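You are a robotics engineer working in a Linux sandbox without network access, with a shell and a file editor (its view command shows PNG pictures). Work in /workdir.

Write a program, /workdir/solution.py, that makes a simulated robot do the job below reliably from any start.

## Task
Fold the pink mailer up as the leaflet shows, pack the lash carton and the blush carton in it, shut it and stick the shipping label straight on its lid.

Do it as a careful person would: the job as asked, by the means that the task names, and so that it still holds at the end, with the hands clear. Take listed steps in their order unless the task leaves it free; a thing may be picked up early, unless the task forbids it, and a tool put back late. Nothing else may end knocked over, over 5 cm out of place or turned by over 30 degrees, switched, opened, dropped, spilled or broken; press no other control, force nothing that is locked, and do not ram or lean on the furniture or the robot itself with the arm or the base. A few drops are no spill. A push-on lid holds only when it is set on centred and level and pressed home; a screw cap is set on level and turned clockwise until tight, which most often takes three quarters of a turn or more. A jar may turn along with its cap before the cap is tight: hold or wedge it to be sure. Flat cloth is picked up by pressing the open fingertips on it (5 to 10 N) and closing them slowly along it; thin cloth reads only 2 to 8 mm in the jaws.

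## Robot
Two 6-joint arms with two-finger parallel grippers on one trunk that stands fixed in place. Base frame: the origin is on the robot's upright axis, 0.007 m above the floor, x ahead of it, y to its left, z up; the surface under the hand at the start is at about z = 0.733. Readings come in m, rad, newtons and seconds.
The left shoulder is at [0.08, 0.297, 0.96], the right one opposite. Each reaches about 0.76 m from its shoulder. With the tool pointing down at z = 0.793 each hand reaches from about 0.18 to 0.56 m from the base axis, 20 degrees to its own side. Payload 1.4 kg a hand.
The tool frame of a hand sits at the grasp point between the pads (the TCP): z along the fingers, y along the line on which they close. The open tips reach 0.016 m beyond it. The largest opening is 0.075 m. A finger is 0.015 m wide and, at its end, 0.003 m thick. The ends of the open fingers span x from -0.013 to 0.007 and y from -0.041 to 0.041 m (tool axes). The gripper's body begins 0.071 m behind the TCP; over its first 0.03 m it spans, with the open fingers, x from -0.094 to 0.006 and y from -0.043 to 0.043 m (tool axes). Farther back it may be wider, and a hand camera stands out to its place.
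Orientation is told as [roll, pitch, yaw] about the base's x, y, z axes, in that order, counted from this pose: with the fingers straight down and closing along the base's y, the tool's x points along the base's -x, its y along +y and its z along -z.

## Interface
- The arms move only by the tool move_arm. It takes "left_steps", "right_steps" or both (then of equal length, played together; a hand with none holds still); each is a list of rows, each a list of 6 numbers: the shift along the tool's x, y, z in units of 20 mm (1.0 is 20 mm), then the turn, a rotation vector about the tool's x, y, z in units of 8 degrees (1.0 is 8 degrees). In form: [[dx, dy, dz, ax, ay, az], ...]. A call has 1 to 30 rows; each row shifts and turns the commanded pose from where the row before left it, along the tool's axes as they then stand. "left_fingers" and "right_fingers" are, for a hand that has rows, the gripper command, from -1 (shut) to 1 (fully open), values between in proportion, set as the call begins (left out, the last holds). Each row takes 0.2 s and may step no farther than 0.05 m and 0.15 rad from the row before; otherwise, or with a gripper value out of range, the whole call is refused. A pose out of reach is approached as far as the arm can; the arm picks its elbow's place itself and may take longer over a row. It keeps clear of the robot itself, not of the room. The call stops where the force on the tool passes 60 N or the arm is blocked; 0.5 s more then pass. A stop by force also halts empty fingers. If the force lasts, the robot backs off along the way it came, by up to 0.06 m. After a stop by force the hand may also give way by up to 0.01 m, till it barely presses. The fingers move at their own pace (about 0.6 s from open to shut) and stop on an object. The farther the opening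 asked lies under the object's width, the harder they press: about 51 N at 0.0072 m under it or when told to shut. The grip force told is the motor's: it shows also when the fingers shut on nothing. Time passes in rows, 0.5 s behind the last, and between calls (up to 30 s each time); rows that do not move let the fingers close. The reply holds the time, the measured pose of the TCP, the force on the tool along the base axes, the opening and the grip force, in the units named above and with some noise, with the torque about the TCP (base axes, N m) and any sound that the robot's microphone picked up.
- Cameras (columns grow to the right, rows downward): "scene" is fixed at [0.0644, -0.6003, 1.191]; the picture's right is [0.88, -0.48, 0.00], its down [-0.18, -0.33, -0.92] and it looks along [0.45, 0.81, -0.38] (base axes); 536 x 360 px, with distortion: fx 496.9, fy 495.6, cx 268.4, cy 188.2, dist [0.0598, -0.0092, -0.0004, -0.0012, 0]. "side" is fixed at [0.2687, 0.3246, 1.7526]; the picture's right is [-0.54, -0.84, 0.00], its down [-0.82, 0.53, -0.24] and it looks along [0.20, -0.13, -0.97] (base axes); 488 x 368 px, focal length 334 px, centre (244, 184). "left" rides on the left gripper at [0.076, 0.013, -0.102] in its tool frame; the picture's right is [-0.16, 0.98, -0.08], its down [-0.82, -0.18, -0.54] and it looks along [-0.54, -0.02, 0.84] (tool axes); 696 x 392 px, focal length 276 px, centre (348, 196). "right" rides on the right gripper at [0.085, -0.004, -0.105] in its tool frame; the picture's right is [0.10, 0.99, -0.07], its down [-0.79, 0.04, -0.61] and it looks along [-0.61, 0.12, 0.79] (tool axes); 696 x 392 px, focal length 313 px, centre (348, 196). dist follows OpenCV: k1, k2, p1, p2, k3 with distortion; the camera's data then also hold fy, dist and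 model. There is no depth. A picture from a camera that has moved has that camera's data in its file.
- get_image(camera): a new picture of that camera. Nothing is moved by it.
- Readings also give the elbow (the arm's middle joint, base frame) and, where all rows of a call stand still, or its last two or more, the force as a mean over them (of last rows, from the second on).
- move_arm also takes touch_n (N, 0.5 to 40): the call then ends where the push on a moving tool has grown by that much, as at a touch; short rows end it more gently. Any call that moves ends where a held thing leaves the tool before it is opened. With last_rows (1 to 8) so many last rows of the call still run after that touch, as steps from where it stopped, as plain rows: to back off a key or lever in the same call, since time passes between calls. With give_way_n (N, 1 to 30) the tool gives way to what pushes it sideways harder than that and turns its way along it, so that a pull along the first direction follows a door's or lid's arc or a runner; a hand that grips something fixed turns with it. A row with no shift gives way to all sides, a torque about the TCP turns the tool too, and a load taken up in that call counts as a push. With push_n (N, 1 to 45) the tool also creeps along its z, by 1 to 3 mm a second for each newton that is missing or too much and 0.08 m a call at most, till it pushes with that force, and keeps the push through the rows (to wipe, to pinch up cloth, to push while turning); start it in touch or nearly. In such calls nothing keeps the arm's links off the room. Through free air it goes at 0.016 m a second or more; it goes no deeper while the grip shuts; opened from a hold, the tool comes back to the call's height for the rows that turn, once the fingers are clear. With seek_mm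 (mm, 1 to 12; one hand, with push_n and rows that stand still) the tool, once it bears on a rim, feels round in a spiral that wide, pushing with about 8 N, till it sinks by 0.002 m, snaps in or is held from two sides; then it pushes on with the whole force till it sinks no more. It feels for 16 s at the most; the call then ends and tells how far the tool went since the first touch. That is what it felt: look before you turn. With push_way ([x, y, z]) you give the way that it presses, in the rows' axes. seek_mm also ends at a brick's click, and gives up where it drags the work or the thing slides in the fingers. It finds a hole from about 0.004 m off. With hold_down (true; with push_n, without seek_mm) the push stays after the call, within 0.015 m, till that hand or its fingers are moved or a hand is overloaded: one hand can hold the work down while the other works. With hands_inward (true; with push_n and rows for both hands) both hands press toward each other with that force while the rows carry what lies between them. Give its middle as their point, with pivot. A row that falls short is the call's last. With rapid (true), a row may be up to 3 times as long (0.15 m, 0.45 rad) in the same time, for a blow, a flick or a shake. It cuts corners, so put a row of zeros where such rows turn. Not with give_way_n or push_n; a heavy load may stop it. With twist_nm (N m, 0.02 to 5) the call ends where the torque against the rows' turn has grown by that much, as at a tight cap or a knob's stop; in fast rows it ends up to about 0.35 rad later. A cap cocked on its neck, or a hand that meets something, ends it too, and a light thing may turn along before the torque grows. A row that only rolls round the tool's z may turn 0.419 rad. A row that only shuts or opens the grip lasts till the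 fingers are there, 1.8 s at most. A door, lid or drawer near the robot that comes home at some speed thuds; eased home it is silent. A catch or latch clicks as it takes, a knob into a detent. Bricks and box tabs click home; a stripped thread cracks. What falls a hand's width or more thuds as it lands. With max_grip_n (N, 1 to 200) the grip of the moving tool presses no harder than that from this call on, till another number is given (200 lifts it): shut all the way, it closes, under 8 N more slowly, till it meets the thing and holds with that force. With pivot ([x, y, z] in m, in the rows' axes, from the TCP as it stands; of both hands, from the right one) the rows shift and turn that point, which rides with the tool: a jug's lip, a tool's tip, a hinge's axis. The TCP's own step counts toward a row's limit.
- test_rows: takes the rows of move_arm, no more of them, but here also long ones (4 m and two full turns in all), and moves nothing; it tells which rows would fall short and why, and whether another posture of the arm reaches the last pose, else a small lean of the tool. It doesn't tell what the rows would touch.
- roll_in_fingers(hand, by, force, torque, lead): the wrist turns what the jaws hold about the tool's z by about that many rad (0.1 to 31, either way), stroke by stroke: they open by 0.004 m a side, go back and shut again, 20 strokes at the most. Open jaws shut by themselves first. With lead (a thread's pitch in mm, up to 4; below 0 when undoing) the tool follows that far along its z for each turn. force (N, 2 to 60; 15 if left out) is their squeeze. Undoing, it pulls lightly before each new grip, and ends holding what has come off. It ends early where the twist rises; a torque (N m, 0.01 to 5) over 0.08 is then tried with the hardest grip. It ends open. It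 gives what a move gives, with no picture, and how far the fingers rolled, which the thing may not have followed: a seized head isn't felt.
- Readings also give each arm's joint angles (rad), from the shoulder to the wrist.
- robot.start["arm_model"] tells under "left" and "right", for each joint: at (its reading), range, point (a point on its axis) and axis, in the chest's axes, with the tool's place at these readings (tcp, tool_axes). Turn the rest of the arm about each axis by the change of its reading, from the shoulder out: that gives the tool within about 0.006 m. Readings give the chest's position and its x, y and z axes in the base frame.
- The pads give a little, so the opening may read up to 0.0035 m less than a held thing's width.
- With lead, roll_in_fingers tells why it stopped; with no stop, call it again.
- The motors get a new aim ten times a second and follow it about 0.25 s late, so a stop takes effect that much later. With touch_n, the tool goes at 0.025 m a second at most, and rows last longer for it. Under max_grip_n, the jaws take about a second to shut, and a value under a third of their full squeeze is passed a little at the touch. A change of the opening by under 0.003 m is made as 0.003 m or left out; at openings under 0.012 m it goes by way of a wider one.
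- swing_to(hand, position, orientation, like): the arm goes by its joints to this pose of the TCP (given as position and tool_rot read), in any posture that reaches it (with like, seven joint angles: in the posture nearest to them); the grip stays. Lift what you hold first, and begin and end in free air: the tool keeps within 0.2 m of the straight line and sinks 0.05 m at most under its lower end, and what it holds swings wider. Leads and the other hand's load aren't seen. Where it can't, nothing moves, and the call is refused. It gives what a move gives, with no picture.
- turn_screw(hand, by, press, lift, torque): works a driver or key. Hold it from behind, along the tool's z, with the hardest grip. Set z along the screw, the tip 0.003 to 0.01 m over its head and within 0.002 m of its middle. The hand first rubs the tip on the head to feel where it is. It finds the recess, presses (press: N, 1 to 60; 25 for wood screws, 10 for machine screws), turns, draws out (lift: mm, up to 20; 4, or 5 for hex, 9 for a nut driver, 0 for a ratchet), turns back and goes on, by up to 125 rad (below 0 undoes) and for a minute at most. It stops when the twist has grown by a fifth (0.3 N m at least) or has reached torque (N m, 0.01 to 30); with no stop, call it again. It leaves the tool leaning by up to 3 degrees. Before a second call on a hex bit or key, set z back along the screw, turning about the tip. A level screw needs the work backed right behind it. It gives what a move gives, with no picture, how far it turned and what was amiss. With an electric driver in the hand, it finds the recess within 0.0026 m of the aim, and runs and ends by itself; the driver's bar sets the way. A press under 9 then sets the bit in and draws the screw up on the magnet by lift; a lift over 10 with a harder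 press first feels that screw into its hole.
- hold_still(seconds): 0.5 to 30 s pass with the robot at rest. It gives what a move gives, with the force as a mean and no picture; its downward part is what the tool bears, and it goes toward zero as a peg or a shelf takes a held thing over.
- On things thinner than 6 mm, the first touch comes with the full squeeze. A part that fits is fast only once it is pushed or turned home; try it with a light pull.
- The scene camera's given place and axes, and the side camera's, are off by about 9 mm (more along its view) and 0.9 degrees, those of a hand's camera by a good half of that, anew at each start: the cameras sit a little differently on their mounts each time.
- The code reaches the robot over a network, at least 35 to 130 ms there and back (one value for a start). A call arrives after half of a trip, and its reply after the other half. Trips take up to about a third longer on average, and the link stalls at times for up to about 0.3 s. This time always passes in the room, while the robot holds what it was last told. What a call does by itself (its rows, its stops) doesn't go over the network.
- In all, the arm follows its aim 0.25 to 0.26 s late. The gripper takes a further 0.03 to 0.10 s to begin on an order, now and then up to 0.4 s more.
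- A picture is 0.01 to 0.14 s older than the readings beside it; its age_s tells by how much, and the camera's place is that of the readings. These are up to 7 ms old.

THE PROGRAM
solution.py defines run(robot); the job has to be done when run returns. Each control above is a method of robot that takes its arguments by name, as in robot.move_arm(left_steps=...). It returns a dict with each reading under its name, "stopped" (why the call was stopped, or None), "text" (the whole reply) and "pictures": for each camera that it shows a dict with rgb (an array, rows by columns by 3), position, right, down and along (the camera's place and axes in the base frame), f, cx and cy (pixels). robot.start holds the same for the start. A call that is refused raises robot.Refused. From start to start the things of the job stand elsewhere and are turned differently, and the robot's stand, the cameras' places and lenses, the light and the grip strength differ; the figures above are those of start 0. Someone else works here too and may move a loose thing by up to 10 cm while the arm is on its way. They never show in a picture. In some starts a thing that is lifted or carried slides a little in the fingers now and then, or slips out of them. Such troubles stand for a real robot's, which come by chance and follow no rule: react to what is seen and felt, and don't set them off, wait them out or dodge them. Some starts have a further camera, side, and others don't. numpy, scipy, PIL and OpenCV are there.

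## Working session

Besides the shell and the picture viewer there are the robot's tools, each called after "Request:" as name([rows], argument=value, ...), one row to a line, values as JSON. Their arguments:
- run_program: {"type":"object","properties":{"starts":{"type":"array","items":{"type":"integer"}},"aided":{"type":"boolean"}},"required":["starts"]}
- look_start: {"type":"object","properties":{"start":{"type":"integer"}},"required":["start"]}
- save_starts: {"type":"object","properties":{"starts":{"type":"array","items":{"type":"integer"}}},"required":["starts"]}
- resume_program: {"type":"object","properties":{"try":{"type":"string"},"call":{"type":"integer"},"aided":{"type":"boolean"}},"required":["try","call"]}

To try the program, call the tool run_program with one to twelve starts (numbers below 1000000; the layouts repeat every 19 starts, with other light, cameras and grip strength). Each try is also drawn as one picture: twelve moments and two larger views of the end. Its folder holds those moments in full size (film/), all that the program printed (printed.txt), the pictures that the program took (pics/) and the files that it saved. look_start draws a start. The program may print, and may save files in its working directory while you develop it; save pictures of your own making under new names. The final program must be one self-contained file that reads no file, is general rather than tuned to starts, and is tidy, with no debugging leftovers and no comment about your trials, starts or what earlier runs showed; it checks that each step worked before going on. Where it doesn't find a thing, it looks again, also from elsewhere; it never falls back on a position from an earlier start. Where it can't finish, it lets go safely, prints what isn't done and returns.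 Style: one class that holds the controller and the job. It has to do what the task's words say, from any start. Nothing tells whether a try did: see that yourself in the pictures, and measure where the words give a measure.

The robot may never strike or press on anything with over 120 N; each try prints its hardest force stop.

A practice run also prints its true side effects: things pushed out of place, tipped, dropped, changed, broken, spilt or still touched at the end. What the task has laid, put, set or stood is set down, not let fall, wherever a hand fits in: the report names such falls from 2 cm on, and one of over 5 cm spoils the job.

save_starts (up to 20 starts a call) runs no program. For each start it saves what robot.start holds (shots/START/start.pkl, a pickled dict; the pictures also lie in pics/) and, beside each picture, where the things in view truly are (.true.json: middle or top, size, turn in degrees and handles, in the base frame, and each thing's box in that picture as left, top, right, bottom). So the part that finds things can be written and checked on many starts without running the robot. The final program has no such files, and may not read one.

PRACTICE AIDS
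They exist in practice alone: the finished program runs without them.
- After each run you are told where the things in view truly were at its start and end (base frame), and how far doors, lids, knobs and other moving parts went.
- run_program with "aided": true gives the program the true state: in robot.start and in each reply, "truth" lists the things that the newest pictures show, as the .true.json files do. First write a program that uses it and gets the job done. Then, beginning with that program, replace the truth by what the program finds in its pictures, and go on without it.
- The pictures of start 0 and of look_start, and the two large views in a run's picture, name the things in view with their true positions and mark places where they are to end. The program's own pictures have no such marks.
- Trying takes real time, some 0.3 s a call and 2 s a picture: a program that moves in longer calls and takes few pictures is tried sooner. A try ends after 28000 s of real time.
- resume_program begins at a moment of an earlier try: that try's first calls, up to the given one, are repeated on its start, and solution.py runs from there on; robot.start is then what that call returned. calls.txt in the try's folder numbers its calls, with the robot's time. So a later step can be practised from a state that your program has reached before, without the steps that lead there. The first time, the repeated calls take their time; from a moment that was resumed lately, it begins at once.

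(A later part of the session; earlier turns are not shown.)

```bash
cd /workdir && python3 - <<'E'
s=open('src/e_fold.py').read()
s=s.replace("((self.angles[wall], 48, 3, -88), (73, 53, 50, -90), (73, 41, 42, -152), (69, 37, 20, -166))","((self.angles[wall], 46, -10, -72), (88, 49, 50, -42), (88, 48, 84, -97), (85, 51, 87, -87))")
s=s.replace("self.on_lid_corner(hand, 78, press=1)","self.on_lid_corner(hand, 84, press=1)")
open('src/e_fold.py','w').write(s)
s=open('dev/e10.py').read()
s=s.replace("j.on_lid_corner('left',72,-3,12.5)","j.on_lid_corner('left',84,2,12.5)")
open('dev/e10.py','w').write(s)
E
./m.sh back n=9 k=4 | cut -c1-210
```

```text
[2 61.8] seen  bw=75 fw=79 lfe=15 | 
[3 62.9] deep l[-73 91 133] F[-0 4 2] w30.0  bw=75 fw=79 lfe=15 | 
[7 68.3] hold l[-70 69 136] F[-0 4 14] w2.7 box[ 3 -2 -0] 0 bw=82 fw=79 lfe=15 l=4 BENT{'l': 4} | L.pad>lid:7 L.pad>left_wing:4
[8 68.3] seen box[ 3 -2 -0] 0 bw=82 fw=79 lfe=15 l=4 | 
[9 71.0] at r[135 85 30] F[ 4 -11 1] w0.0  bw=81 fw=79 lfe=15 l=5 | 
[10 75.3] 90 r[95 26 37] F[ 7 -1 1] w0.0 box[-1 -1 -0] -1 bw=79 fw=78 lfe=15 l=7 rbe=97 | R.tip>right_back_ear:3 R.fing>right_back_ear:1
[11 77.0] 140 r[73 39 35] F[ 7 -6 3] w0.0  bw=79 fw=78 lfe=15 l=8 rbe=140 | R.tip>right_back_ear:7
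[12 80.1] off r[125 31 46] F[-2 1 1] w0.0 box[-1 -0 -0] -0 bw=79 fw=78 lfe=15 l=7 rbe=81 | R.tip>right_back_ear:5 R.fing>right_back_ear:0
[14 85.7] at r[135 -75 26] F[ 4 -1 1] w0.0 box[-1 -0 -0] -0 bw=79 fw=78 lfe=16 l=7 rbe=81 | 
[15 88.2] 90 r[ 94 -30 26] F[ 5 -5 1] w0.0 box[-1 -0 -0] -0 bw=80 fw=95 lfe=16 l=6 rbe=81 rfe=101 | R.fing>right_front_ear:2 R.tip>right_front_ear:8
[16 89.7] 140 r[ 74 -41 26] F[ 6 -1 2] w0.0 box[-2 -1 -0] -1 bw=78 fw=75 lfe=16 l=9 rbe=81 rfe=140 | R.tip>right_front_ear:4
[17 91.2] off r[128 -29 39] F[-2 4 -0] w0.0 box[-2 -1 -0] -1 bw=78 fw=75 lfe=16 l=9 rbe=80 rfe=79 | R.tip>right_front_ear:4
[20 97.1] upright r[ 72 -94 86] F[ 1 1 -2] w0.0 box[-1 -0 -0] -0 bw=80 fw=83 lfe=16 l=6 rbe=80 rfe=79 | R.tip>front:4
[21 97.1] seen box[-1 -0 -0] -0 bw=80 fw=83 lfe=16 l=6 rbe=80 rfe=79 | 
[22 98.8] hold l[-72 63 137] F[-2 5 14] w2.7 box[ 1 -0 -0] 0 bw=85 fw=83 lfe=16 l=5 rbe=80 rfe=78 | 
[23 102.5] lifted l[-73 61 166] F[ 0 -1 -2] w2.6 box[-2 2 15] -0 tilt14 bw=74 fw=83 lfe=16 rbe=80 rfe=78 | 
[24 103.8] at r[207 -4 30] F[ 2 5 -3] w0.0 box[-15 -3 15] -1 tilt10 bw=76 fw=82 lfe=16 rbe=80 rfe=78 riw=5 row=10 rwt=6 | R.tip>right_inner:2
[25 105.7] down r[196 -5 53] F[ 4 1 -1] w0.0 l[-81 60 137] F[-5 1 14] w2.6 box[-8 -6 0] 0 bw=83 fw=82 lfe=16 l=6 rbe=80 rfe=78 riw=8 row=23 rwt=9 | R.tip>right_inner:3 R.fing>right_inner:3
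[26 107.2] up r[102 -6 112] F[ 6 -2 0] w0.0 box[-7 -6 -0] 1 bw=83 fw=79 lfe=16 l=6 rbe=87 rfe=87 riw=6 row=82 rwt=6 | R.fing>right_inner:3 R.tip>right_inner:2
[27 108.3] open r[119 -11 101] F[-3 3 1] w63.9 box[-7 -6 -0] 1 bw=82 fw=79 lfe=16 l=6 rbe=90 rfe=90 riw=4 row=90 rwt=5 | R.tip>right_inner:3
[28 109.2] 55 r[ 95 -11 90] F[ 6 -2 3] w63.9 box[-7 -6 -0] 1 bw=82 fw=79 lfe=16 l=6 rbe=90 rfe=91 riw=12 row=91 rwt=32 | R.tip>right_inner:5
[29 110.3] 105 r[ 82 -11 65] F[ 3 -2 5] w58.1 box[-7 -6 -0] 1 bw=82 fw=80 lfe=16 l=6 rbe=89 rfe=89 riw=18 row=88 rwt=76 | R.tip>right_inner:5
[30 111.2] 48 r[ 78 -11 38] F[ 6 -2 4] w48.0 box[-6 -6 -0] 1 bw=82 fw=81 lfe=16 l=6 rbe=89 rfe=92 riw=53 row=89 rwt=82 | R.tip>right_inner:7 R.pad>right_inner:5
[31 111.9] 38 r[ 80 -13 25] F[-3 2 5] w38.1 box[-6 -6 -0] 1 bw=82 fw=82 lfe=16 l=6 rbe=89 rfe=89 riw=68 row=88 rwt=83 | R.pad>right_inner:4 R.pad>right_outer:5
[32 112.6] 28 r[ 82 -16 16] F[-6 3 3] w28.1 box[-5 -6 -0] 1 bw=82 fw=82 lfe=16 l=6 rbe=89 rfe=89 riw=79 row=88 rwt=83 | R.pad>right_inner:4
[33 113.3] 20 r[ 85 -16 15] F[-7 4 1] w20.6 box[-5 -6 -0] 1 bw=82 fw=82 lfe=16 l=6 rbe=89 rfe=89 riw=90 row=89 rwt=78 | R.pad>right_outer:10 R.pad>right_inner:10
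[34 114.4] soft r[ 92 -16 16] F[-4 2 -2] w8.5 box[-4 -7 0] 1 bw=82 fw=82 lfe=16 l=6 rbe=89 rfe=89 riw=112 row=90 rwt=68 | R.pad>right_outer:13 R.pad>right_inner:16
[35 115.3] hard r[ 93 -17 15] F[-3 1 1] w8.3 box[-2 -7 0] 1 bw=82 fw=82 lfe=16 l=6 rbe=89 rfe=89 riw=113 row=90 rwt=67 | R.pad>right_outer:23 R.pad>right_inner:26
[36 116.8] off r[ 95 -13 98] F[ 2 -1 -1] w40.0 box[-2 -7 -0] 1 bw=82 fw=82 lfe=16 l=6 rbe=89 rfe=89 riw=111 row=89 rwt=68 | R.pad>right_outer:22 R.pad>right_inner:16
[37 116.8] seen box[-2 -7 -0] 1 bw=82 fw=82 lfe=16 l=6 rbe=89 rfe=89 riw=111 row=89 rwt=68 | 
[38 118.5] hold l[-72 57 137] F[-1 5 14] w2.7 box[ 1 -1 -0] 0 bw=86 fw=82 lfe=16 l=6 rbe=89 rfe=89 riw=110 row=89 rwt=68 | 
[39 122.0] at r[ 50 -59 43] F[-1 -0 1] w30.0 box[ 1 -1 -0] 0 bw=87 fw=81 lfe=16 l=5 rbe=89 rfe=89 riw=110 row=89 rwt=68 | 
[40 123.1] wall r[ 50 -56 44] F[-1 -3 0] w7.2 box[ 1 -1 -0] 0 bw=90 fw=88 lfe=16 rbe=89 rfe=89 riw=110 row=89 rwt=68 | R.pad>front:3
[41 124.2] 6 r[ 56 -53 33] F[-2 -4 7] w7.2 box[ 1 -0 -0] 0 bw=91 fw=92 lfe=16 rbe=89 rfe=89 riw=110 row=89 rwt=67 | R.pad>front:11 R.fin>right_inner:6
[42 125.3] 15 r[ 56 -53 32] F[-6 -3 16] w7.3 box[ 1 -0 -0] 0 bw=91 fw=91 lfe=16 rbe=89 rfe=89 riw=106 row=89 rwt=71 | R.pad>front:4 R.fin>right_inner:14
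[43 126.4] 25 r[ 55 -53 31] F[-11 -3 26] w7.5 box[ 2 -0 -0] 1 bw=91 fw=91 lfe=16 rbe=89 rfe=89 riw=106 row=89 rwt=71 | R.pad>front:5 R.fin>right_inner:24
[44 128.1] off r[ 54 -56 35] F[-1 1 -2] w7.0 box[ 1 -1 -0] 0 bw=91 fw=91 lfe=16 rbe=89 rfe=89 riw=106 row=89 rwt=71 | R.pad>front:5 R.fin>right_inner:24
[45 128.1] seen box[ 1 -1 -0] 0 bw=91 fw=91 lfe=16 rbe=89 rfe=89 riw=106 row=89 rwt=71 | 
took 7 s
```

Request:
resume_program(try="067_start9", call=56, aided=true)

```text
start 9: the program ran to its end; ended at 237 s after 87 calls; force stops 0; side effects: none; picture: runs/068_start9/film.png
truly, at the start (base frame, m): pink mailer middle [0.439, 0.037, 0.74], turned -90.0 degrees; lash carton middle [0.579, 0.375, 0.748], turned 176.0 degrees; pink mailer inside top [0.443, 0.037, 0.742], turned -90.0 degrees; blush carton middle [0.628, 0.262, 0.748], turned -131.0 degrees; shipping label middle [0.562, -0.211, 0.814], turned -124.0 degrees; pink mailer right front ear middle [0.353, -0.083, 0.74], turned to -0.0 degrees (shut 90.0, open 0.0); pink mailer right outer wall middle [0.44, -0.093, 0.74], turned to -0.0 degrees (shut 90.0, open 0.0); pink mailer right wall top middle [0.44, -0.128, 0.74], turned to 0.0 degrees (shut 90.0, open 0.0); pink mailer right inner wall middle [0.44, -0.162, 0.74], turned to 0.0 degrees (shut 90.0, open 0.0); pink mailer front wall middle [0.352, 0.037, 0.74], turned to 0.0 degrees (shut 90.0, open 0.0); pink mailer right back ear middle [0.526, -0.083, 0.74], turned to 0.0 degrees (shut 90.0, open 0.0); pink mailer back wall middle [0.528, 0.037, 0.74], turned to -0.0 degrees (shut 90.0, open 0.0); pink mailer left front ear middle [0.353, 0.157, 0.74], turned to -0.0 degrees (shut 90.0, open 0.0); label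 feeder middle [0.596, -0.234, 0.776], turned -124.0 degrees; pink mailer left outer wall middle [0.439, 0.167, 0.74], turned to -0.0 degrees (shut 90.0, open 0.0); pink mailer right lid wing middle [0.614, -0.073, 0.74], turned to 0.0 degrees (shut 90.0, open 0.0)
truly, at the end (base frame, m): pink mailer middle [0.418, 0.133, 0.74], turned -79.0 degrees; lash carton middle [0.579, 0.375, 0.748], turned 176.0 degrees; pink mailer inside top [0.422, 0.133, 0.742], turned -79.0 degrees; blush carton middle [0.628, 0.262, 0.748], turned -131.0 degrees; shipping label middle [0.562, -0.211, 0.814], turned -124.0 degrees; pink mailer left front ear middle [0.332, 0.239, 0.77], turned to 3.9 degrees (shut 90.0, open 0.0); pink mailer right inner wall middle [0.447, -0.023, 0.791], turned to 53.1 degrees (shut 90.0, open 0.0); pink mailer left lid wing middle [0.49, 0.255, 0.853], turned to 31.6 degrees (shut 90.0, open 0.0); pink mailer left outer wall middle [0.394, 0.26, 0.741], turned to 0.0 degrees (shut 90.0, open 0.0); pink mailer left wall top middle [0.387, 0.295, 0.741], turned to 0.0 degrees (shut 90.0, open 0.0); pink mailer left back ear middle [0.453, 0.258, 0.773], turned to 28.5 degrees (shut 90.0, open 0.0); pink mailer left inner wall middle [0.381, 0.328, 0.741], turned to -0.0 degrees (shut 90.0, open 0.0); pink mailer right wall top middle [0.448, -0.026, 0.758], turned to 32.7 degrees (shut 90.0, open 0.0); pink mailer front wall middle [0.352, 0.12, 0.77], turned to 71.2 degrees (shut 90.0, open 0.0); pink mailer right front ear middle [0.394, 0.026, 0.777], turned to 76.6 degrees (shut 90.0, open 0.0); pink mailer right outer wall middle [0.442, 0.006, 0.748], turned to 13.9 degrees (shut 90.0, open 0.0)
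truly, parts that move: pink mailer right front ear turns from 90 (shut) to 0 (open) degrees: -0 at the start, -7 to 148.8 on the way, 76.6 at the end; pink mailer right outer wall turns from 90 (shut) to 0 (open) degrees: -0 at the start, -0.8 to 90.5 on the way, 13.9 at the end; pink mailer right wall top turns from 90 (shut) to 0 (open) degrees: 0 at the start, 0 to 75.2 on the way, 32.7 at the end; pink mailer right inner wall turns from 90 (shut) to 0 (open) degrees: 0 at the start, 0 to 110.3 on the way, 53.1 at the end; pink mailer front wall turns from 90 (shut) to 0 (open) degrees: 0 at the start, 0 to 140.1 on the way, 71.2 at the end; pink mailer right back ear turns from 90 (shut) to 0 (open) degrees: 0 at the start, 0 to 155.7 on the way, 80.2 at the end; pink mailer back wall turns from 90 (shut) to 0 (open) degrees: -0 at the start, -0 to 127.3 on the way, 66.7 at the end; pink mailer left front ear turns from 90 (shut) to 0 (open) degrees: -0 at the start, -0 to 45.7 on the way, 3.9 at the end
```

```bash
cd /workdir && ./last.sh | cut -c1-170
```

```text
## runs/068_start9
resumed /workdir/runs/067_start9/state_56_back.pkl
[58 93.5] seen box[0 0 0] 3 bw=73 llw=6
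[59 95.0] deep l[-73 93 126] F[-1 -9 -0] w30.2 box[0 0 0] 0 bw=70 llw=6 BENT{'l': 3}
[63 101.0] hold l[-71 69 134] F[ 2 -4 10] w2.1 box[-2 -0 0] -1 bw=84 fw=82 lfe=4 llw=4 BENT{'l': 4}
[64 101.0] seen box[-2 -0 1] -1 bw=84 fw=82 lfe=4 llw=4
== state 64 poseR
[65 104.1] at r[134 85 34] F[-3 6 -1] w0.0 box[-1 -0 1] 0 bw=83 llw=4
[66 108.8] 90 r[91 20 37] F[ 6 -3 1] w0.0 box[-2 -3 1] -1 bw=83 llw=4 l=4 rbe=99
[67 110.5] 140 r[70 39 33] F[ 2 -2 1] w0.0 box[-2 -2 0] -1 bw=82 fw=82 llw=4 l=4 rbe=156
[68 113.8] off r[127 31 43] F[-3 2 -2] w0.0 box[-2 -2 1] -1 bw=82 llw=4 l=4 rbe=81
[70 119.6] at r[146 -72 27] F[ 7 -2 4] w0.0 box[-3 -2 0] -1 bw=82 fw=82 llw=4 l=4 rbe=81 rfe=4
[71 122.2] 90 r[ 88 -29 32] F[ 2 -1 0] w0.0 box[-3 -2 1] -1 fw=85 llw=4 l=4 rbe=81 rfe=98
[72 123.8] 140 r[ 63 -47 32] F[3 0 1] w0.0 box[-3 -2 0] -1 bw=82 fw=74 llw=4 l=5 rbe=81 rfe=149
[73 125.4] off r[130 -30 38] F[-4 5 -3] w0.0 box[-3 -2 1] -1 bw=82 llw=4 l=5 rbe=81 rfe=76
[76 131.6] upright r[ 72 -96 82] F[ 1 -1 -2] w0.0 box[-2 -0 1] 0 bw=84 fw=83 llw=3 l=3 rbe=81 rfe=76
[77 131.6] seen box[-2 -0 1] 0 bw=84 fw=83 llw=3 l=3 rbe=81 rfe=76
== state 77 rears
[78 133.5] hold l[-70 61 134] F[-1 4 13] w2.1 box[-1 -3 1] -1 bw=86 fw=83 llw=3 l=3 rbe=81 rfe=76
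[79 137.3] lifted l[-73 61 165] F[-0 -1 -1] w2.1 box[-1 2 17] -1 tilt16 bw=72 llw=3 rbe=81 rfe=76
[80 138.8] at r[206 -9 28] F[-0 3 -1] w0.0 box[-16 0 15] -1 tilt12 bw=75 llw=4 rbe=80 rfe=76 riw=5 row=8 rwt=6
[81 140.8] down r[194 -9 51] F[ 1 1 -1] w0.0 l[-86 58 134] F[-2 3 13] w2.2 box[-15 -7 1] -1 bw=84 llw=4 l=4 rbe=80 rfe=76 riw=11 row=16 rwt=12
[82 142.3] up r[ 99 -13 110] F[ 5 -3 -1] w0.0 box[-15 -7 0] -1 bw=84 llw=4 l=4 rbe=87 rfe=86 riw=6 row=78 rwt=7
[83 143.6] open r[116 -14 99] F[ 0 0 -1] w63.3 box[-15 -7 0] -1 bw=84 llw=4 l=4 rbe=89 rfe=89 riw=4 row=87 rwt=5
[84 144.7] 55 r[ 92 -15 90] F[1 1 3] w63.1 box[-15 -7 0] -1 bw=84 llw=4 l=4 rbe=91 rfe=91 riw=14 row=90 rwt=27
[85 145.9] 105 r[ 80 -14 66] F[-2 -1 5] w58.2 box[-15 -7 0] -1 fw=80 llw=4 l=4 rbe=89 rfe=96 riw=28 row=89 rwt=75
[86 146.9] 48 r[ 74 -17 27] F[ 5 -3 2] w48.4 box[-15 -7 0] -1 fw=81 llw=4 l=4 rbe=89 rfe=89 riw=83 row=89 rwt=74
[87 147.8] 38 r[ 77 -19 14] F[-0 1 1] w38.5 box[-15 -7 0] -1 bw=84 fw=81 llw=4 l=4 rbe=89 rfe=89 riw=96 row=89 rwt=72
[88 148.6] 28 r[ 77 -20 11] F[-6 2 3] w27.7 box[-15 -7 0] -1 bw=84 fw=82 llw=4 l=4 rbe=89 rfe=90 riw=102 row=89 rwt=72
[89 149.9] 20 r[ 75 -20 10] F[-4 -0 0] w19.7 box[-14 -7 0] -0 bw=84 fw=82 llw=4 l=4 rbe=89 rfe=90 riw=103 row=90 rwt=71
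[90 151.1] soft r[ 80 -16 16] F[ 2 -1 -2] w9.2 box[-12 -7 3] -0 tilt3 bw=87 fw=82 llw=4 l=4 rbe=90 rfe=90 riw=110 row=90 rwt=70
[91 152.1] hard r[ 79 -17 16] F[-6 1 -1] w8.7 box[-11 -7 3] 1 tilt3 bw=87 fw=82 llw=3 l=4 rbe=90 rfe=90 riw=110 row=90 rwt=70
[92 153.7] off r[ 95 -17 94] F[-6 2 -1] w39.8 box[-11 -8 0] -0 fw=82 llw=3 l=4 rbe=82 rfe=81 riw=62 row=52 rwt=40
[93 153.7] seen box[-11 -8 1] -0 fw=82 llw=3 l=4 rbe=82 rfe=81 riw=62 row=52 rwt=40
== state 93 rside
[94 155.6] hold l[-75 54 135] F[-0 4 15] w2.1 box[-2 -2 2] -1 tilt1 fw=82 llw=3 l=4 rbe=85 rfe=80 riw=64 row=49 rwt=41
[95 159.2] at r[ 44 -58 70] F[ 5 -2 12] w29.8 box[-5 -2 0] -1 fw=81 llw=3 l=3 rbe=85 rfe=78 riw=60 row=48 rwt=39
[96 160.4] wall r[ 52 -41 48] F[-1 -2 0] w7.7 box[-5 -2 0] -1 fw=83 llw=3 rbe=87 rfe=77 riw=70 row=32 rwt=44
[97 161.6] 6 r[ 55 -30 40] F[-1 -0 6] w7.7 box[-5 -2 0] -1 bw=92 fw=83 llw=3 rbe=88 rfe=68 riw=60 row=24 rwt=38
[98 162.8] 15 r[ 54 -20 41] F[ 0 -4 18] w7.7 box[-5 -2 0] -1 bw=92 fw=93 llw=3 rbe=88 rfe=65 riw=60 rwt=38
[99 164.0] 25 r[ 53 -25 36] F[-4 -3 26] w7.7 box[-5 -2 0] -1 bw=92 fw=93 llw=3 rbe=87 rfe=65 riw=60 rwt=38
[100 165.8] off r[ 52 -54 39] F[-4 3 -2] w7.7 box[-5 -2 0] -1 bw=92 fw=74 llw=3 rbe=86 rfe=61 riw=60 row=14 rwt=38
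[101 165.8] seen box[-5 -2 0] -1 bw=92 fw=74 llw=3 rbe=86 rfe=61 riw=60 row=14 rwt=38
== state 101 rseat
[104 172.6] free r[ 41 -56 30] F[ 2 -1 0] w0.0 box[-2 -9 0] 4 bw=70 fw=73 lfe=4 rbe=81 rfe=60 riw=60 row=14 rwt=38 BENT{'l': 7}
[106 176.8] hold r[ 53 -70 4] F[-0 -0 8] w0.0 box[-115 -36  1] 10 bw=67 fw=73 llw=4 rbe=80 rfe=60 riw=37 rwt=19
[107 176.8] seen box[-115 -36  0] 10 bw=67 fw=73 llw=4 rbe=80 rfe=60 riw=37 rwt=19
== state 107 swap
[108 179.7] at l[-134 90 20] F[-1 5 -1] w0.0 box[0 0 0] 0 bw=67 llw=4 rbe=80 rfe=60 riw=37 rwt=19
[109 184.1] 90 l[-93 30 43] F[-7 -0 -1] w0.0 box[43 -1 1] 4 lbe=40 lfe=4 llw=57 rbe=80 rfe=92 riw=54 row=11 rwt=33
[110 185.9] 140 l[-73 48 42] F[-3 -0 2] w0.0 box[51 16 1] -2 lbe=60 lfe=4 llw=65 rbe=80 rfe=90 riw=55 row=11 rwt=34
[111 189.1] off l[-128 31 46] F[ 1 -2 2] w0.0 box[44 4 0] 3 lbe=29 lfe=4 llw=32 rbe=80 rfe=84 riw=55 row=12 rwt=34
[113 194.9] at l[-135 -78 22] F[-3 0 2] w0.0 box[44 4 0] 3 fw=68 lbe=29 lfe=4 rbe=80 rfe=83 riw=55 row=12 rwt=34
[114 197.6] 90 l[-90 -23 30] F[-0 -4 2] w0.0 box[43 4 0] 3 fw=69 lbe=29 lfe=4 rbe=80 rfe=81 riw=55 row=12 rwt=34
[115 199.2] 140 l[-63 -51 30] F[-1 0 1] w0.0 box[42 4 0] 3 fw=69 lbe=29 lfe=4 rbe=80 rfe=81 riw=55 row=12 rwt=34
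[116 200.8] off l[-127 -32 40] F[ 1 2 -1] w0.0 box[42 4 0] 3 fw=69 lbe=29 lfe=4 rbe=80 rfe=80 riw=55 row=12 rwt=34
[118 202.4] seen box[42 4 0] 3 fw=69 lbe=29 lfe=4 rbe=80 rfe=80 riw=55 row=12 rwt=34
== state 118 lears
[119 205.3] lifted r[107 -59 60] F[-0 -0 -2] w0.0 box[-0 0 0] -0 fw=69 lbe=29 lfe=4 rbe=80 rfe=77 riw=55 row=12 rwt=34
[120 206.7] at l[-196 -11 37] F[-2 1 -2] w0.0 box[-0 0 0] -0 fw=69 lbe=29 lfe=4 rbe=80 rfe=77 riw=55 row=12 rwt=34
[121 208.7] down l[-187 -11 57] F[ 0 1 -2] w0.0 r[118 -76 4] F[0 2 8] w0.0 box[-3 1 0] -1 fw=69 lbe=29 lfe=4 rbe=80 rfe=77 riw=53 row=12 rwt=32
[122 210.3] up l[-95 -13 111] F[-4 -2 -1] w0.0 box[-3 1 0] -1 fw=69 lbe=29 lfe=4 llw=32 rbe=80 rfe=77 riw=53 row=12 rwt=32
[123 211.5] open l[-118 -14 101] F[ 2 1 -0] w64.3 box[-3 1 0] -1 fw=69 lbe=29 lfe=4 llw=32 rbe=80 rfe=77 riw=53 row=12 rwt=32
[124 212.5] 55 l[-93 -23 84] F[-2 -3 1] w64.3 box[-3 1 0] -1 fw=69 lbe=29 lfe=4 llw=32 rbe=80 rfe=77 riw=53 row=12 rwt=32
[125 213.7] 105 l[-97 -21 49] F[-1 1 2] w58.2 box[-3 1 0] -1 fw=69 lbe=29 lfe=4 rbe=80 rfe=77 riw=53 row=12 rwt=32
[126 214.7] 48 l[-85 -26 29] F[-0 0 0] w48.2 box[-3 1 0] -1 fw=69 lbe=29 lfe=4 rbe=80 rfe=77 riw=53 row=12 rwt=32
[127 215.9] 38 l[-91 -28 18] F[-1 -1 0] w38.2 box[-3 1 0] -1 fw=69 lbe=29 lfe=4 rbe=80 rfe=77 riw=53 row=12 rwt=32
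[128 217.3] 28 l[-94 -26 13] F[0 0 1] w28.1 box[-3 1 0] -1 fw=69 lbe=29 lfe=4 rbe=80 rfe=77 riw=53 row=12 rwt=32
[129 218.6] 20 l[-96 -23 12] F[ 2 -0 -0] w20.2 box[-3 1 0] -1 fw=69 lbe=29 lfe=4 rbe=80 rfe=77 riw=53 row=12 rwt=32
[130 220.0] soft l[-96 -13 20] F[3 0 0] w0.0 box[-3 1 0] -1 fw=69 lbe=29 lfe=4 rbe=80 rfe=77 riw=53 row=12 rwt=32
[131 221.0] hard l[-99 -18 17] F[-2 -1 1] w0.0 box[-3 1 0] -1 fw=69 lbe=29 lfe=4 rbe=80 rfe=77 riw=53 row=12 rwt=32
[132 222.6] off l[-97 -15 97] F[-1 1 -3] w40.0 box[-3 1 0] -1 fw=69 lbe=29 lfe=4 llw=32 rbe=80 rfe=77 riw=53 row=12 rwt=32
[133 222.6] seen box[-3 1 0] -1 fw=69 lbe=29 lfe=4 llw=32 rbe=80 rfe=77 riw=53 row=12 rwt=32
== state 133 lside
[136 227.9] 6 l[-103 -9 54] F[ 2 3 -0] w30.0 box[0 0 0] 0 lbe=29 lfe=4 llw=32 rbe=80 rfe=77 riw=53 row=12 rwt=32
[137 229.1] 15 l[-118 -24 35] F[1 0 0] w30.0 box[0 0 0] 0 lbe=29 lfe=4 llw=32 rbe=80 rfe=77 riw=53 row=12 rwt=32
[138 230.4] 25 l[-137 -42 17] F[ 0 -1 1] w30.0 box[-0 -1 0] -0 fw=69 lbe=29 lfe=3 rbe=80 rfe=76 riw=53 row=12 rwt=32
[139 232.4] off l[-95 0 103] F[-1 0 -2] w30.0 box[-0 -1 0] -0 fw=69 lbe=29 lfe=4 llw=32 rbe=80 rfe=76 riw=53 row=12 rwt=32
[140 232.4] seen box[-0 -1 0] -0 fw=69 lbe=29 lfe=4 llw=32 rbe=80 rfe=76 riw=53 row=12 rwt=32
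== state 140 lseat
[142 237.4] seen box[-59 35 0] -4 fw=71 lbe=28 lfe=4 llw=32 rfe=77 riw=53 row=14 rwt=33
== state 142 tray
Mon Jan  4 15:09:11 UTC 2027
```

```bash
cd /workdir && python3 - <<'E'
s=open('src/e_fold.py').read()
s=s.replace('''    def right_front_wall(self, hand):''','''    def crease_front_wall(self, hand):
        """Presses the front wall hard over the floor, so that it springs back no farther than upright."""
        def point(angle, push=0, gap=4):
            place = carry(folded({"front": angle})["front"], (-45, -108, -gap))
            return self.near(hand, place, slant(25, 20), (-1, -0.3, 0), push * slant(min(90, 202 - 1.25 * angle), 90))
        self.move(fingers={hand: 0}, speed=200, **{hand: [self.near(hand, (-45, -95, 110), slant(25, 20), (-1, -0.3, 0)), point(75, gap=16)]})
        self.move(speed=80, **{hand: [point(90, 2, 0), point(110, 4, 0), point(130, 6, 0), point(142, 10, 0)]}); status(self, 10, hand)
        self.move(speed=80, **{hand: [point(146, 18, 0)]}); status(self, 18, hand)
        self.move(speed=80, **{hand: [point(150, 26, 0)]}); status(self, 26, hand); snap(self, "r")
        self.note(self.robot.hold_still(seconds=6)); status(self, "held", hand)
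        self.move(speed=80, **{hand: [point(140, 5, 0), point(120, 2), point(100), point(80, gap=12)]}); status(self, "off", hand)
        self.let_go(hand, (-40, -10, 60))

    def right_front_wall(self, hand):''')
s=s.replace('''        self.move(**{hand: [under(-205, 9), point(22, 0, 35, 52, 0.3)]}); status(self, "at", hand)
        self.move(**{hand: [point(30, 4, 35, 48, 1.5)], other: [(hold[0], hold[1] / 8)] * 4 + [hold]}); status(self, "down", hand, other); snap(self, "f")
''','''        self.move(**{hand: [under(-208, 9)]}); status(self, "at", hand)
        self.bear_down(other, hold); relocate(self)
        self.move(**{hand: [point(15, 4, 38, 52, 1.2), point(30, 4, 35, 48, 1.5)]}); status(self, "down", hand, other); snap(self, "f")
''').replace("(0, 0, 36))\n        under","(0, 0, 55))\n        under")
open('src/e_fold.py','w').write(s)
s=open('dev/e10.py').read()
s=s.replace("    yield 'rears'","    yield 'crease',lambda:j.crease_front_wall('right')\n    yield 'rears'")
open('dev/e10.py','w').write(s)
s=open('dev/chain.py').read().replace("'k',99","'k',K"); open('dev/chain.py','w').write(s)
s=open('build.sh').read().replace("$@ > solution.py;","$@ > solution.py; echo \"K=${K:-99}\" >> solution.py;"); open('build.sh','w').write(s)
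open('b.sh','w').write('#!/bin/bash\n# b.sh K : dev build that runs K steps\ncd /workdir; K=$1 ./build.sh dev/e10.py dev/chain.py\n')
E
chmod +x b.sh
./m.sh poseR n=9 k=3 | ./f.sh "10|18|26|held|off|lifted|at|hold|down|hard"; ./b.sh 4
```

```text
[2 72.7] 10 r[ 42 -28 31] F[ 4 -10 8] w0.0 box[-1 2 -0] 0 bw=84 fw=137 | 
[3 73.6] 18 r[ 42 -28 29] F[ 4 -12 17] w0.0 box[-1 2 -0] 0 bw=85 fw=138 | 
[4 74.5] 26 r[ 42 -28 28] F[ 4 -13 27] w0.0 box[-1 2 -0] 0 bw=86 fw=139 | 
[5 80.5] held r[ 42 -33 24] F[-0 -9 26] w0.0 box[-1 2 -0] 1 bw=87 fw=139 | 
[6 83.0] off r[ 46 -77 48] F[-4 4 0] w0.0 box[-1 2 -0] 0 bw=83 fw=84 lfe=14 l=4 | 
[9 88.2] at r[135 85 31] F[ 4 -14 1] w0.0  bw=82 fw=83 lfe=15 l=4 | 
[12 97.3] off r[125 32 47] F[-2 1 1] w0.0 box[-1 -0 -0] -0 bw=80 fw=82 lfe=15 l=7 rbe=81 | 
[14 102.9] at r[135 -73 28] F[ 4 -2 1] w0.0 box[-1 -1 -0] -0 bw=80 fw=82 lfe=15 l=7 rbe=81 | 
[17 108.4] off r[129 -29 39] F[-2 5 -0] w0.0 box[-2 -1 -0] -1 bw=79 fw=76 lfe=15 l=8 rbe=80 rfe=79 | 
[22 116.0] hold l[-72 63 137] F[-2 5 14] w2.7 box[ 1 -0 -0] 0 bw=84 fw=84 lfe=15 l=5 rbe=80 rfe=79 | 
[23 119.7] lifted l[-73 61 185] F[ 0 -1 -2] w2.6 box[-3 4 29] -0 tilt19 bw=70 fw=83 lfe=16 rbe=80 rfe=78 | 
[24 120.6] at r[213 0 8] F[ 3 -2 2] w0.0 box[-8 5 27] -0 tilt19 bw=70 fw=83 lfe=16 rbe=80 rfe=78 | 
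[25 122.3] hold l[-78 62 137] F[-3 2 14] w2.6 box[-5 2 -0] 0 bw=87 fw=83 lfe=16 rbe=80 rfe=78 riw=4 row=5 rwt=4 | 
[27 123.2] down r[201 -0 54] F[ 6 0 -2] w0.0 l[-73 61 137] F[-4 1 14] w2.6  bw=87 fw=83 lfe=16 rbe=80 rfe=78 riw=10 row=22 rwt=11 | 
[37 132.8] hard r[ 97 -14 16] F[-1 1 1] w8.4 box[ 1 -1 -0] 0 bw=86 fw=83 lfe=16 l=3 riw=112 rwt=68 | 
[38 134.3] off r[ 95 -12 98] F[ 2 -1 -1] w40.0 box[ 1 -1 -0] 0 bw=86 fw=83 lfe=16 l=3 riw=108 rwt=70 | 
took 7 s
```

```bash
cd /workdir && sed -i 's/202 - 1.25 \* angle/190 - 1.1 * angle/' src/e_fold.py && ./b.sh 4
```

```text
(no output)
```

Request:
resume_program(try="068_start9", call=64, aided=true)

```text
start 9: the program ran to its end; ended at 185 s after 47 calls; force stops 0; side effects: order box lid is still touched; order box left dust is still touched; picture: runs/069_start9/film.png
truly, at the start (base frame, m): pink mailer middle [0.439, 0.037, 0.74], turned -90.0 degrees; lash carton middle [0.579, 0.375, 0.748], turned 176.0 degrees; pink mailer inside top [0.443, 0.037, 0.742], turned -90.0 degrees; blush carton middle [0.628, 0.262, 0.748], turned -131.0 degrees; shipping label middle [0.562, -0.211, 0.814], turned -124.0 degrees; pink mailer right front ear middle [0.353, -0.083, 0.74], turned to -0.0 degrees (shut 90.0, open 0.0); pink mailer right outer wall middle [0.44, -0.093, 0.74], turned to -0.0 degrees (shut 90.0, open 0.0); pink mailer right wall top middle [0.44, -0.128, 0.74], turned to 0.0 degrees (shut 90.0, open 0.0); pink mailer right inner wall middle [0.44, -0.162, 0.74], turned to 0.0 degrees (shut 90.0, open 0.0); pink mailer front wall middle [0.352, 0.037, 0.74], turned to 0.0 degrees (shut 90.0, open 0.0); pink mailer right back ear middle [0.526, -0.083, 0.74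], turned to 0.0 degrees (shut 90.0, open 0.0); pink mailer back wall middle [0.528, 0.037, 0.74], turned to -0.0 degrees (shut 90.0, open 0.0); pink mailer left front ear middle [0.353, 0.157, 0.74], turned to -0.0 degrees (shut 90.0, open 0.0); label feeder middle [0.596, -0.234, 0.776], turned -124.0 degrees; pink mailer left outer wall middle [0.439, 0.167, 0.74], turned to -0.0 degrees (shut 90.0, open 0.0); pink mailer right lid wing middle [0.614, -0.073, 0.74], turned to 0.0 degrees (shut 90.0, open 0.0)
truly, at the end (base frame, m): pink mailer middle [0.43, 0.184, 0.741], turned -96.0 degrees; lash carton middle [0.579, 0.375, 0.748], turned 176.0 degrees; pink mailer inside top [0.434, 0.183, 0.742], turned -96.0 degrees; blush carton middle [0.628, 0.262, 0.748], turned -131.0 degrees; shipping label middle [0.562, -0.211, 0.814], turned -124.0 degrees; pink mailer left lid wing middle [0.493, 0.288, 0.859], turned to 3.4 degrees (shut 90.0, open 0.0); pink mailer right front ear middle [0.347, 0.072, 0.767], turned to -15.9 degrees (shut 90.0, open 0.0); pink mailer front wall middle [0.364, 0.19, 0.77], turned to 71.6 degrees (shut 90.0, open 0.0); pink mailer right outer wall middle [0.418, 0.055, 0.746], turned to 9.9 degrees (shut 90.0, open 0.0); pink mailer right back ear middle [0.451, 0.083, 0.77], turned to 82.9 degrees (shut 90.0, open 0.0); pink mailer lid middle [0.483, 0.178, 0.858], turned to 0.1 degrees (shut 90.0, open 0.0); pink mailer right inner wall middle [0.416, 0.035, 0.785], turned to 60.2 degrees (shut 90.0, open 0.0); pink mailer tuck flap middle [0.481, 0.179, 0.941], turned to 0.1 degrees (shut 90.0, open 0.0); pink mailer right wall top middle [0.415, 0.022, 0.755], turned to 47.8 degrees (shut 90.0, open 0.0); pink mailer left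 back ear middle [0.498, 0.297, 0.771], turned to -1.3 degrees (shut 90.0, open 0.0); pink mailer back wall middle [0.486, 0.178, 0.772], turned to 91.6 degrees (shut 90.0, open 0.0)
truly, parts that move: pink mailer right front ear turns from 90 (shut) to 0 (open) degrees: -0 at the start, -36 to -0 on the way, -15.9 at the end; pink mailer right outer wall turns from 90 (shut) to 0 (open) degrees: -0 at the start, -0 to 90 on the way, 9.9 at the end; pink mailer right wall top turns from 90 (shut) to 0 (open) degrees: 0 at the start, 0 to 92.1 on the way, 47.8 at the end; pink mailer right inner wall turns from 90 (shut) to 0 (open) degrees: 0 at the start, 0 to 110.9 on the way, 60.2 at the end; pink mailer front wall turns from 90 (shut) to 0 (open) degrees: 0 at the start, 0 to 151.7 on the way, 71.6 at the end; pink mailer right back ear turns from 90 (shut) to 0 (open) degrees: 0 at the start, 0 to 159.2 on the way, 82.9 at the end; pink mailer back wall turns from 90 (shut) to 0 (open) degrees: -0 at the start, -0 to 94.7 on the way, 91.6 at the end; pink mailer left front ear turns from 90 (shut) to 0 (open) degrees: -0 at the start, -9.1 to 4.1 on the way, -9.1 at the end
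```

```bash
cd /workdir && ./last.sh | grep -v seen | sed 's/ l\(lw\|fe\)=[0-9] / /g' | cut -c1-150
```

```text
## runs/069_start9
resumed /workdir/runs/068_start9/state_64_poseR.pkl
[66 105.7] 10 r[ 50 -20 43] F[ 2 -8 12] w0.0 box[-0 2 0] 1 bw=87 fw=138 rfe=-3
[67 106.7] 18 r[ 48 -22 41] F[ 3 -11 18] w0.0 box[-0 2 0] 1 bw=90 fw=141 l=-5 rfe=-6
[68 107.7] 26 r[ 46 -22 40] F[ 2 -13 26] w0.0 box[-0 2 0] 1 bw=95 fw=143 l=-10 rfe=-10
[69 114.2] held r[ 46 -17 34] F[-1 -9 25] w0.0 box[-0 3 0] 1 bw=95 fw=152 l=-10 rfe=-36
[70 116.8] off r[ 47 -79 46] F[-7 4 -2] w0.0 box[-1 1 1] 1 bw=86 fw=90 rfe=-16
== state 72 crease
[73 122.4] at r[134 83 34] F[ 4 -10 2] w0.0 box[ 0 -1 0] -0 bw=86 rfe=-16
[74 126.8] 90 r[91 20 37] F[ 3 -1 2] w0.0 box[-1 -3 1] -1 bw=84 l=3 rbe=100 rfe=-16
[75 128.6] 140 r[69 40 33] F[ 7 -4 2] w0.0 box[-1 -2 1] -1 bw=84 fw=89 l=3 rbe=159 rfe=-16
[76 132.0] off r[127 32 45] F[-1 -1 -3] w0.0 box[-1 -2 1] -1 bw=84 l=3 rbe=82 rfe=-16
[78 137.8] at r[135 -71 30] F[ 5 -2 2] w0.0 box[-1 -2 1] -1 bw=83 fw=88 l=3 rbe=82 rfe=-18
[79 140.4] 90 r[ 83 -28 34] F[ 4 -5 1] w0.0 box[-1 -2 1] -1 fw=88 l=3 rbe=82 rfe=-16
[80 142.1] 140 r[ 60 -56 29] F[1 0 0] w0.0 box[-1 -2 1] -1 bw=83 fw=84 l=4 rbe=82 rfe=-16
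[81 143.8] off r[129 -31 37] F[-4 4 -3] w0.0 box[-1 -2 0] -0 bw=83 l=4 rbe=82 rfe=-16
[84 149.9] upright r[ 73 -96 84] F[ 0 0 -1] w0.0 box[-1 -2 1] -1 bw=84 fw=90 l=3 rbe=82 rfe=-16
== state 85 rears
[86 152.0] hold l[-72 60 134] F[ 2 0 12] w2.1 box[-1 -2 1] -2 bw=86 fw=89 l=3 rbe=82 rfe=-16
[87 155.9] lifted l[-74 62 182] F[ 1 0 -1] w2.1 box[-2 10 25] -0 tilt25 bw=65 rbe=82 rfe=-16
[88 156.9] at r[214 -0 8] F[ 1 -1 2] w0.0 box[-5 10 25] -0 tilt24 bw=66 rbe=82 rfe=-14
[89 158.7] hold l[-76 63 135] F[ 1 -4 10] w2.2 box[-6 8 0] -0 bw=90 rbe=82 rfe=-13 row=5
[91 160.0] down r[199 -7 52] F[ 2 3 -2] w0.0 l[-71 55 135] F[-1 -1 12] w2.2 box[-1 -1 1] -0 bw=90 rbe=82 rfe=-15 riw=14 row=15 rwt=16
[92 161.6] up r[104 -10 109] F[ 5 -2 1] w0.0 box[-1 -1 0] -1 bw=89 rbe=88 rfe=-29 riw=9 row=76 rwt=19
[93 162.8] open r[116 -12 104] F[-2 3 1] w64.4 box[-2 -2 1] -1 bw=90 rbe=89 rfe=-32 riw=10 row=83 rwt=24
[94 163.8] 55 r[ 93 -13 87] F[ 7 -2 2] w64.5 box[-2 -2 1] -1 fw=77 rbe=89 rfe=-31 riw=14 row=84 rwt=52
[95 165.2] 105 r[ 86 -13 61] F[-0 -1 5] w58.5 box[-2 -2 1] -1 fw=76 rbe=89 rfe=-31 riw=26 row=84 rwt=87
[96 166.2] 48 r[ 74 -15 28] F[ 7 -2 2] w48.6 box[-2 -2 1] -1 tilt1 bw=91 fw=76 rbe=89 rfe=-32 riw=67 row=88 rwt=79
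[97 167.0] 38 r[ 81 -18 12] F[ 6 -3 3] w37.7 box[-2 -2 2] -1 tilt1 bw=91 fw=73 rbe=90 rfe=-29 riw=69 row=89 rwt=91
[98 167.8] 28 r[ 79 -18 14] F[-6 3 3] w28.1 box[-2 -2 2] -1 tilt1 bw=91 fw=71 rbe=90 rfe=-29 riw=71 row=89 rwt=92
[99 168.6] 20 r[ 84 -18 14] F[-4 3 0] w18.6 box[-2 -2 2] -1 tilt1 bw=91 fw=71 rbe=90 rfe=-30 riw=97 row=89 rwt=74
[100 169.9] soft r[ 90 -15 15] F[-1 -1 -2] w8.8 box[-2 -1 3] -0 tilt2 bw=91 fw=68 rbe=90 rfe=-27 riw=111 row=90 rwt=69
[101 170.9] hard r[ 89 -16 14] F[-1 -0 -0] w8.7 box[-2 -1 3] -0 tilt2 bw=91 fw=68 rbe=90 rfe=-27 riw=111 row=90 rwt=69
[102 172.5] off r[ 95 -16 94] F[ 0 -1 -2] w39.8 box[-2 -1 1] -0 fw=72 rbe=86 rfe=-16 riw=59 row=50 rwt=48
== state 103 rside
[104 174.4] hold l[-74 54 134] F[ 3 -1 13] w2.1 box[-1 -1 2] -1 tilt1 fw=72 rbe=86 rfe=-16 riw=59 row=50 rwt=48
[105 178.0] at r[ 46 -56 53] F[-2 0 2] w29.7 box[-1 -2 2] -1 tilt1 bw=90 fw=70 rbe=86 rfe=-16 riw=67 row=45 rwt=54
[106 179.2] wall r[ 53 -40 52] F[ 1 -2 1] w7.4 box[-1 -2 1] -1 bw=92 fw=72 rbe=88 rfe=-16 riw=66 row=38 rwt=52
[107 180.4] 6 r[ 73 -38 16] F[-1 -1 2] w7.4 box[-1 -2 1] -1 bw=92 fw=72 rbe=88 rfe=-16 riw=85 rwt=61
[108 181.6] 15 r[ 69 -38 14] F[-5 -1 11] w7.4 box[-1 -2 0] -1 bw=92 fw=72 rbe=88 rfe=-16 riw=105 rwt=46
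[109 182.8] 25 r[ 68 -43 13] F[-4 -5 24] w7.6 box[-1 -2 0] -1 bw=92 fw=72 rbe=88 rfe=-16 riw=106 rwt=44
[110 184.6] off r[ 54 -56 36] F[ 4 -4 0] w7.4 box[-2 -3 1] -2 bw=92 fw=72 rbe=83 rfe=-16 riw=60 row=10 rwt=48
== state 111 rseat
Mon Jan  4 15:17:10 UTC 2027
```

```bash
cd /workdir && python3 - <<'E'
s=open('src/e_fold.py').read()
s=s.replace('''        self.move(fingers={hand: 0}, speed=200, **{hand: [point(0, 0, 5, 60, 90), point(0, 0, 19 + 5 * way, 6, 72), point(0, 0, 19 + 5 * way, 4)]})''','''        start = min(40, self.angles[f"{hand} {wall} ear"])
        self.move(fingers={hand: 0}, speed=200, **{hand: [point(0, 0, 5, 60, 90), point(min(0, start), 0, 19 + 5 * way, 6, 72), point(start, 0, 19 + 5 * way, 4)]})''')
a=s.index("        astride = lambda"); 
s=s[:a]+'''        astride = lambda z, gap, press=0, y=-12, pitch=0.55: self.near(hand, (-100 + gap / 2, y, z), (0, pitch, -1), push=(0, 0, -press))
        for gap, z, press in ((48, 42, 5), (38, 32, 5), (28, 27, 4), (20, 25, 3)):
            self.move(fingers={hand: gap}, squeeze=200, **{hand: [astride(z, gap, press, 12 - gap / 2, 0.8 - gap / 200)]}); status(self, gap, hand)
        self.move(fingers={hand: 0}, squeeze=16, **{hand: [astride(22, 10, 2, 2, 0.7)] * 3}); status(self, "soft", hand)
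        for press in (10, 20, 28):
            self.move(fingers={hand: 0}, squeeze=7, **{hand: [self.near(hand, (-95, 2, 10), (0, 0.7, -1), push=(0, 0, -press), at=(-95, -35, 66))] * 2}); status(self, f"p{press}", hand)
        snap(self, "r f")
        self.move(**{hand: [astride(12, 10, 0, 2, 0.7)]})

    def leave_side(self, hand):
        self.move(fingers={hand: 40}, **{hand: [self.shifted(hand, by) for by in ((0, 0, 0), (0, 0, 0), (0, -20, 90))]}); status(self, "off", hand)
'''
open('src/e_fold.py','w').write(s)
s=open('dev/e10.py').read()
a=s.index("    yield 'rseat'")
s=s[:a]+'''    def swap():
        j.grip('right')
        j.move(fingers={'left':30},left=[j.shifted('left',(0,0,0))]*2+[j.shifted('left',(-90,0,30)),j.near('left',(-260,-30,170),slant(25,20),slant(90,-110))]); status(j,'free','right')
        j.carry_box('right',level_pose(420,0,j.table,-88*DEG)); j.bear_down('right',j.near('right',(-95,2,10),(0,0.7,-1),push=(0,0,-12.5)))
    yield 'swap',swap
    yield 'lears',lambda:(j.fold_ear('left','back'),j.fold_ear('left','front'))
    yield 'lside',lambda:j.roll_side('left')
    yield 'tray',lambda:(j.leave_side('left'),j.leave_side('right'),j.move(**{h:[j.stand_by(h)] for h in SIDE}))
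'''
open('dev/e10.py','w').write(s)
s=open('rep.py').read()
s=s.replace('''range="-0.6 2.443" damping''','''range="-0.6 {2.65 if name in ('front',) or 'ear' in name or 'wing' in name else 2.443}" damping''')
s=s.replace("k_.startswith((H+'.fin',H+'.tip'))","k_.startswith((H+'.fin',H+'.tip',H+'.sli'))")
open('rep.py','w').write(s)
E
./m.sh poseR n=9 | ./f.sh "held|off|hold|down|20|28|soft|p10|p20|p28|free"
```

```text
[5 80.5] held r[ 41 -20 33] F[ 0 -13 26] w0.0 box[-1 2 -0] 1 bw=93 fw=140 l=-9 rfe=-4 | 
[6 83.0] off r[ 46 -77 48] F[-4 4 0] w0.0 box[-1 2 -0] 1 bw=83 fw=85 lfe=14 l=3 | 
[12 97.3] off r[125 32 47] F[-2 1 1] w0.0 box[-1 -2 -0] -1 bw=80 fw=83 lfe=15 l=7 | 
[17 108.4] off r[129 -29 39] F[-2 5 -0] w0.0 box[-1 -2 -0] -1 bw=79 fw=77 lfe=15 l=8 rfe=82 | 
[22 116.0] hold l[-72 63 137] F[-2 5 14] w2.7 box[ 1 -0 -0] 0 bw=85 fw=85 lfe=15 l=5 rfe=81 | 
[25 122.3] hold l[-78 62 137] F[-3 2 14] w2.6 box[-5 2 -0] 0 bw=87 fw=84 lfe=16 rfe=81 riw=4 row=5 rwt=4 | 
[27 123.2] down r[201 -0 54] F[ 6 0 -2] w0.0 l[-73 61 137] F[-4 1 14] w2.6  bw=87 fw=84 lfe=16 rfe=81 riw=10 row=22 rwt=11 | 
[34 130.1] 28 r[86 -7 25] F[-4 2 5] w28.3  bw=87 fw=84 lfe=16 l=3 riw=63 | 
[35 130.8] 20 r[89 -7 24] F[-3 0 6] w21.5  bw=87 fw=84 lfe=16 l=3 riw=79 rwt=85 | 
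[36 131.9] soft r[95 -6 24] F[-1 -2 5] w9.8  bw=87 fw=84 lfe=16 l=3 riw=113 rwt=65 | 
   ! 37 133.0 ['heard: click, click']
[37 133.0] p10 r[95 -3 14] F[ 1 -3 13] w9.1  bw=87 fw=84 lfe=16 l=3 riw=95 rwt=85 | 
[38 134.1] p20 r[96 -3 9] F[ 0 -2 21] w9.0  bw=87 fw=84 lfe=16 l=3 | R.slider>right_top:18
[39 135.2] p28 r[96 -3 9] F[ 0 -1 29] w9.0  bw=87 fw=84 lfe=16 l=3 | R.slider>right_top:27 
[43 141.9] free r[94 1 11] F[ 0 -0 -0] w8.6 box[-1 4 1] -0 bw=83 fw=83 lfe=16 BENT{'l': 5} | R.slider>right_top:3 L.slider>tuck:7
[45 145.7] hold r[94 1 10] F[-0 -1 13] w8.7 box[-2 3 -0] 0 bw=83 fw=83 lfe=16 | 
[50 157.3] off l[-127 29 45] F[ 1 -3 2] w0.0 box[ 2 -2 0] 0 bw=83 fw=83 lbe=77 lfe=16 | R.slider>right_top:16 
[55 168.2] off l[-125 -32 40] F[ 3 4 -0] w0.0 box[ 2 -2 0] 0 bw=83 fw=83 lbe=76 lfe=82 | R.slider>right_top:17 L.slider>left_wing:
[60 175.0] hold r[99 -2 9] F[ 1 0 14] w8.6 box[3 4 1] -1 tilt1 bw=84 fw=84 lbe=76 lfe=81 liw=4 low=7 lwt=5 | L.fin>left_inner:1 R.sli
[62 175.9] down l[-194 -5 55] F[-4 3 -3] w0.0 r[95 -4 8] F[ 2 1 14] w8.6 box[-0 -1 2] 0 tilt1 bw=84 fw=84 lbe=76 lfe=81 liw=9 low=25 lwt=9 | R.slider>righ
[69 182.8] 28 l[-85 -6 29] F[ 1 -1 8] w28.3 box[-0 -1 0] 1 bw=84 fw=84 liw=60 lwt=94 | R.slider>right_top:16 R.pad>
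[70 183.5] 20 l[-88 -3 28] F[ 0 -2 9] w21.8 box[ 1 -0 0] -0 bw=84 fw=84 liw=72 | R.slider>right_top:16 R.p
[71 184.6] soft l[-89 -1 28] F[ 0 -3 8] w19.9 box[1 1 0] -1 bw=84 fw=84 liw=79 lwt=86 | R.slider>right_top:17 R.pa
[72 185.7] p10 l[-88 3 20] F[-2 -4 17] w21.0 box[ 1 1 -0] -1 bw=84 fw=84 liw=83 lwt=83 | R.slider>right_top:17 R.p
[73 186.8] p20 l[-88 3 11] F[ 1 -0 18] w21.8 box[1 1 0] -1 bw=83 fw=84 lwt=81 | R.slider>right_top:15 R.pad>
[74 187.9] p28 l[-88 2 10] F[ 1 1 26] w21.7 box[1 1 0] -1 bw=83 fw=84 lwt=81 | L.slider>left_top:24 R.slider>
[77 191.1] off l[-99 -19 99] F[-1 1 -2] w40.0 box[-6 -4 1] 2 bw=83 fw=84 lbe=79 lfe=82 liw=50 low=51 lwt=52 | R.slider>right_top:14 R.pad
[78 193.2] off r[ 93 -22 97] F[ 1 1 -2] w40.0 box[-5 -2 0] 1 bw=83 fw=84 lbe=79 lfe=82 liw=50 low=51 lwt=52 | R.slider>right_top:14 
took 15 s
```

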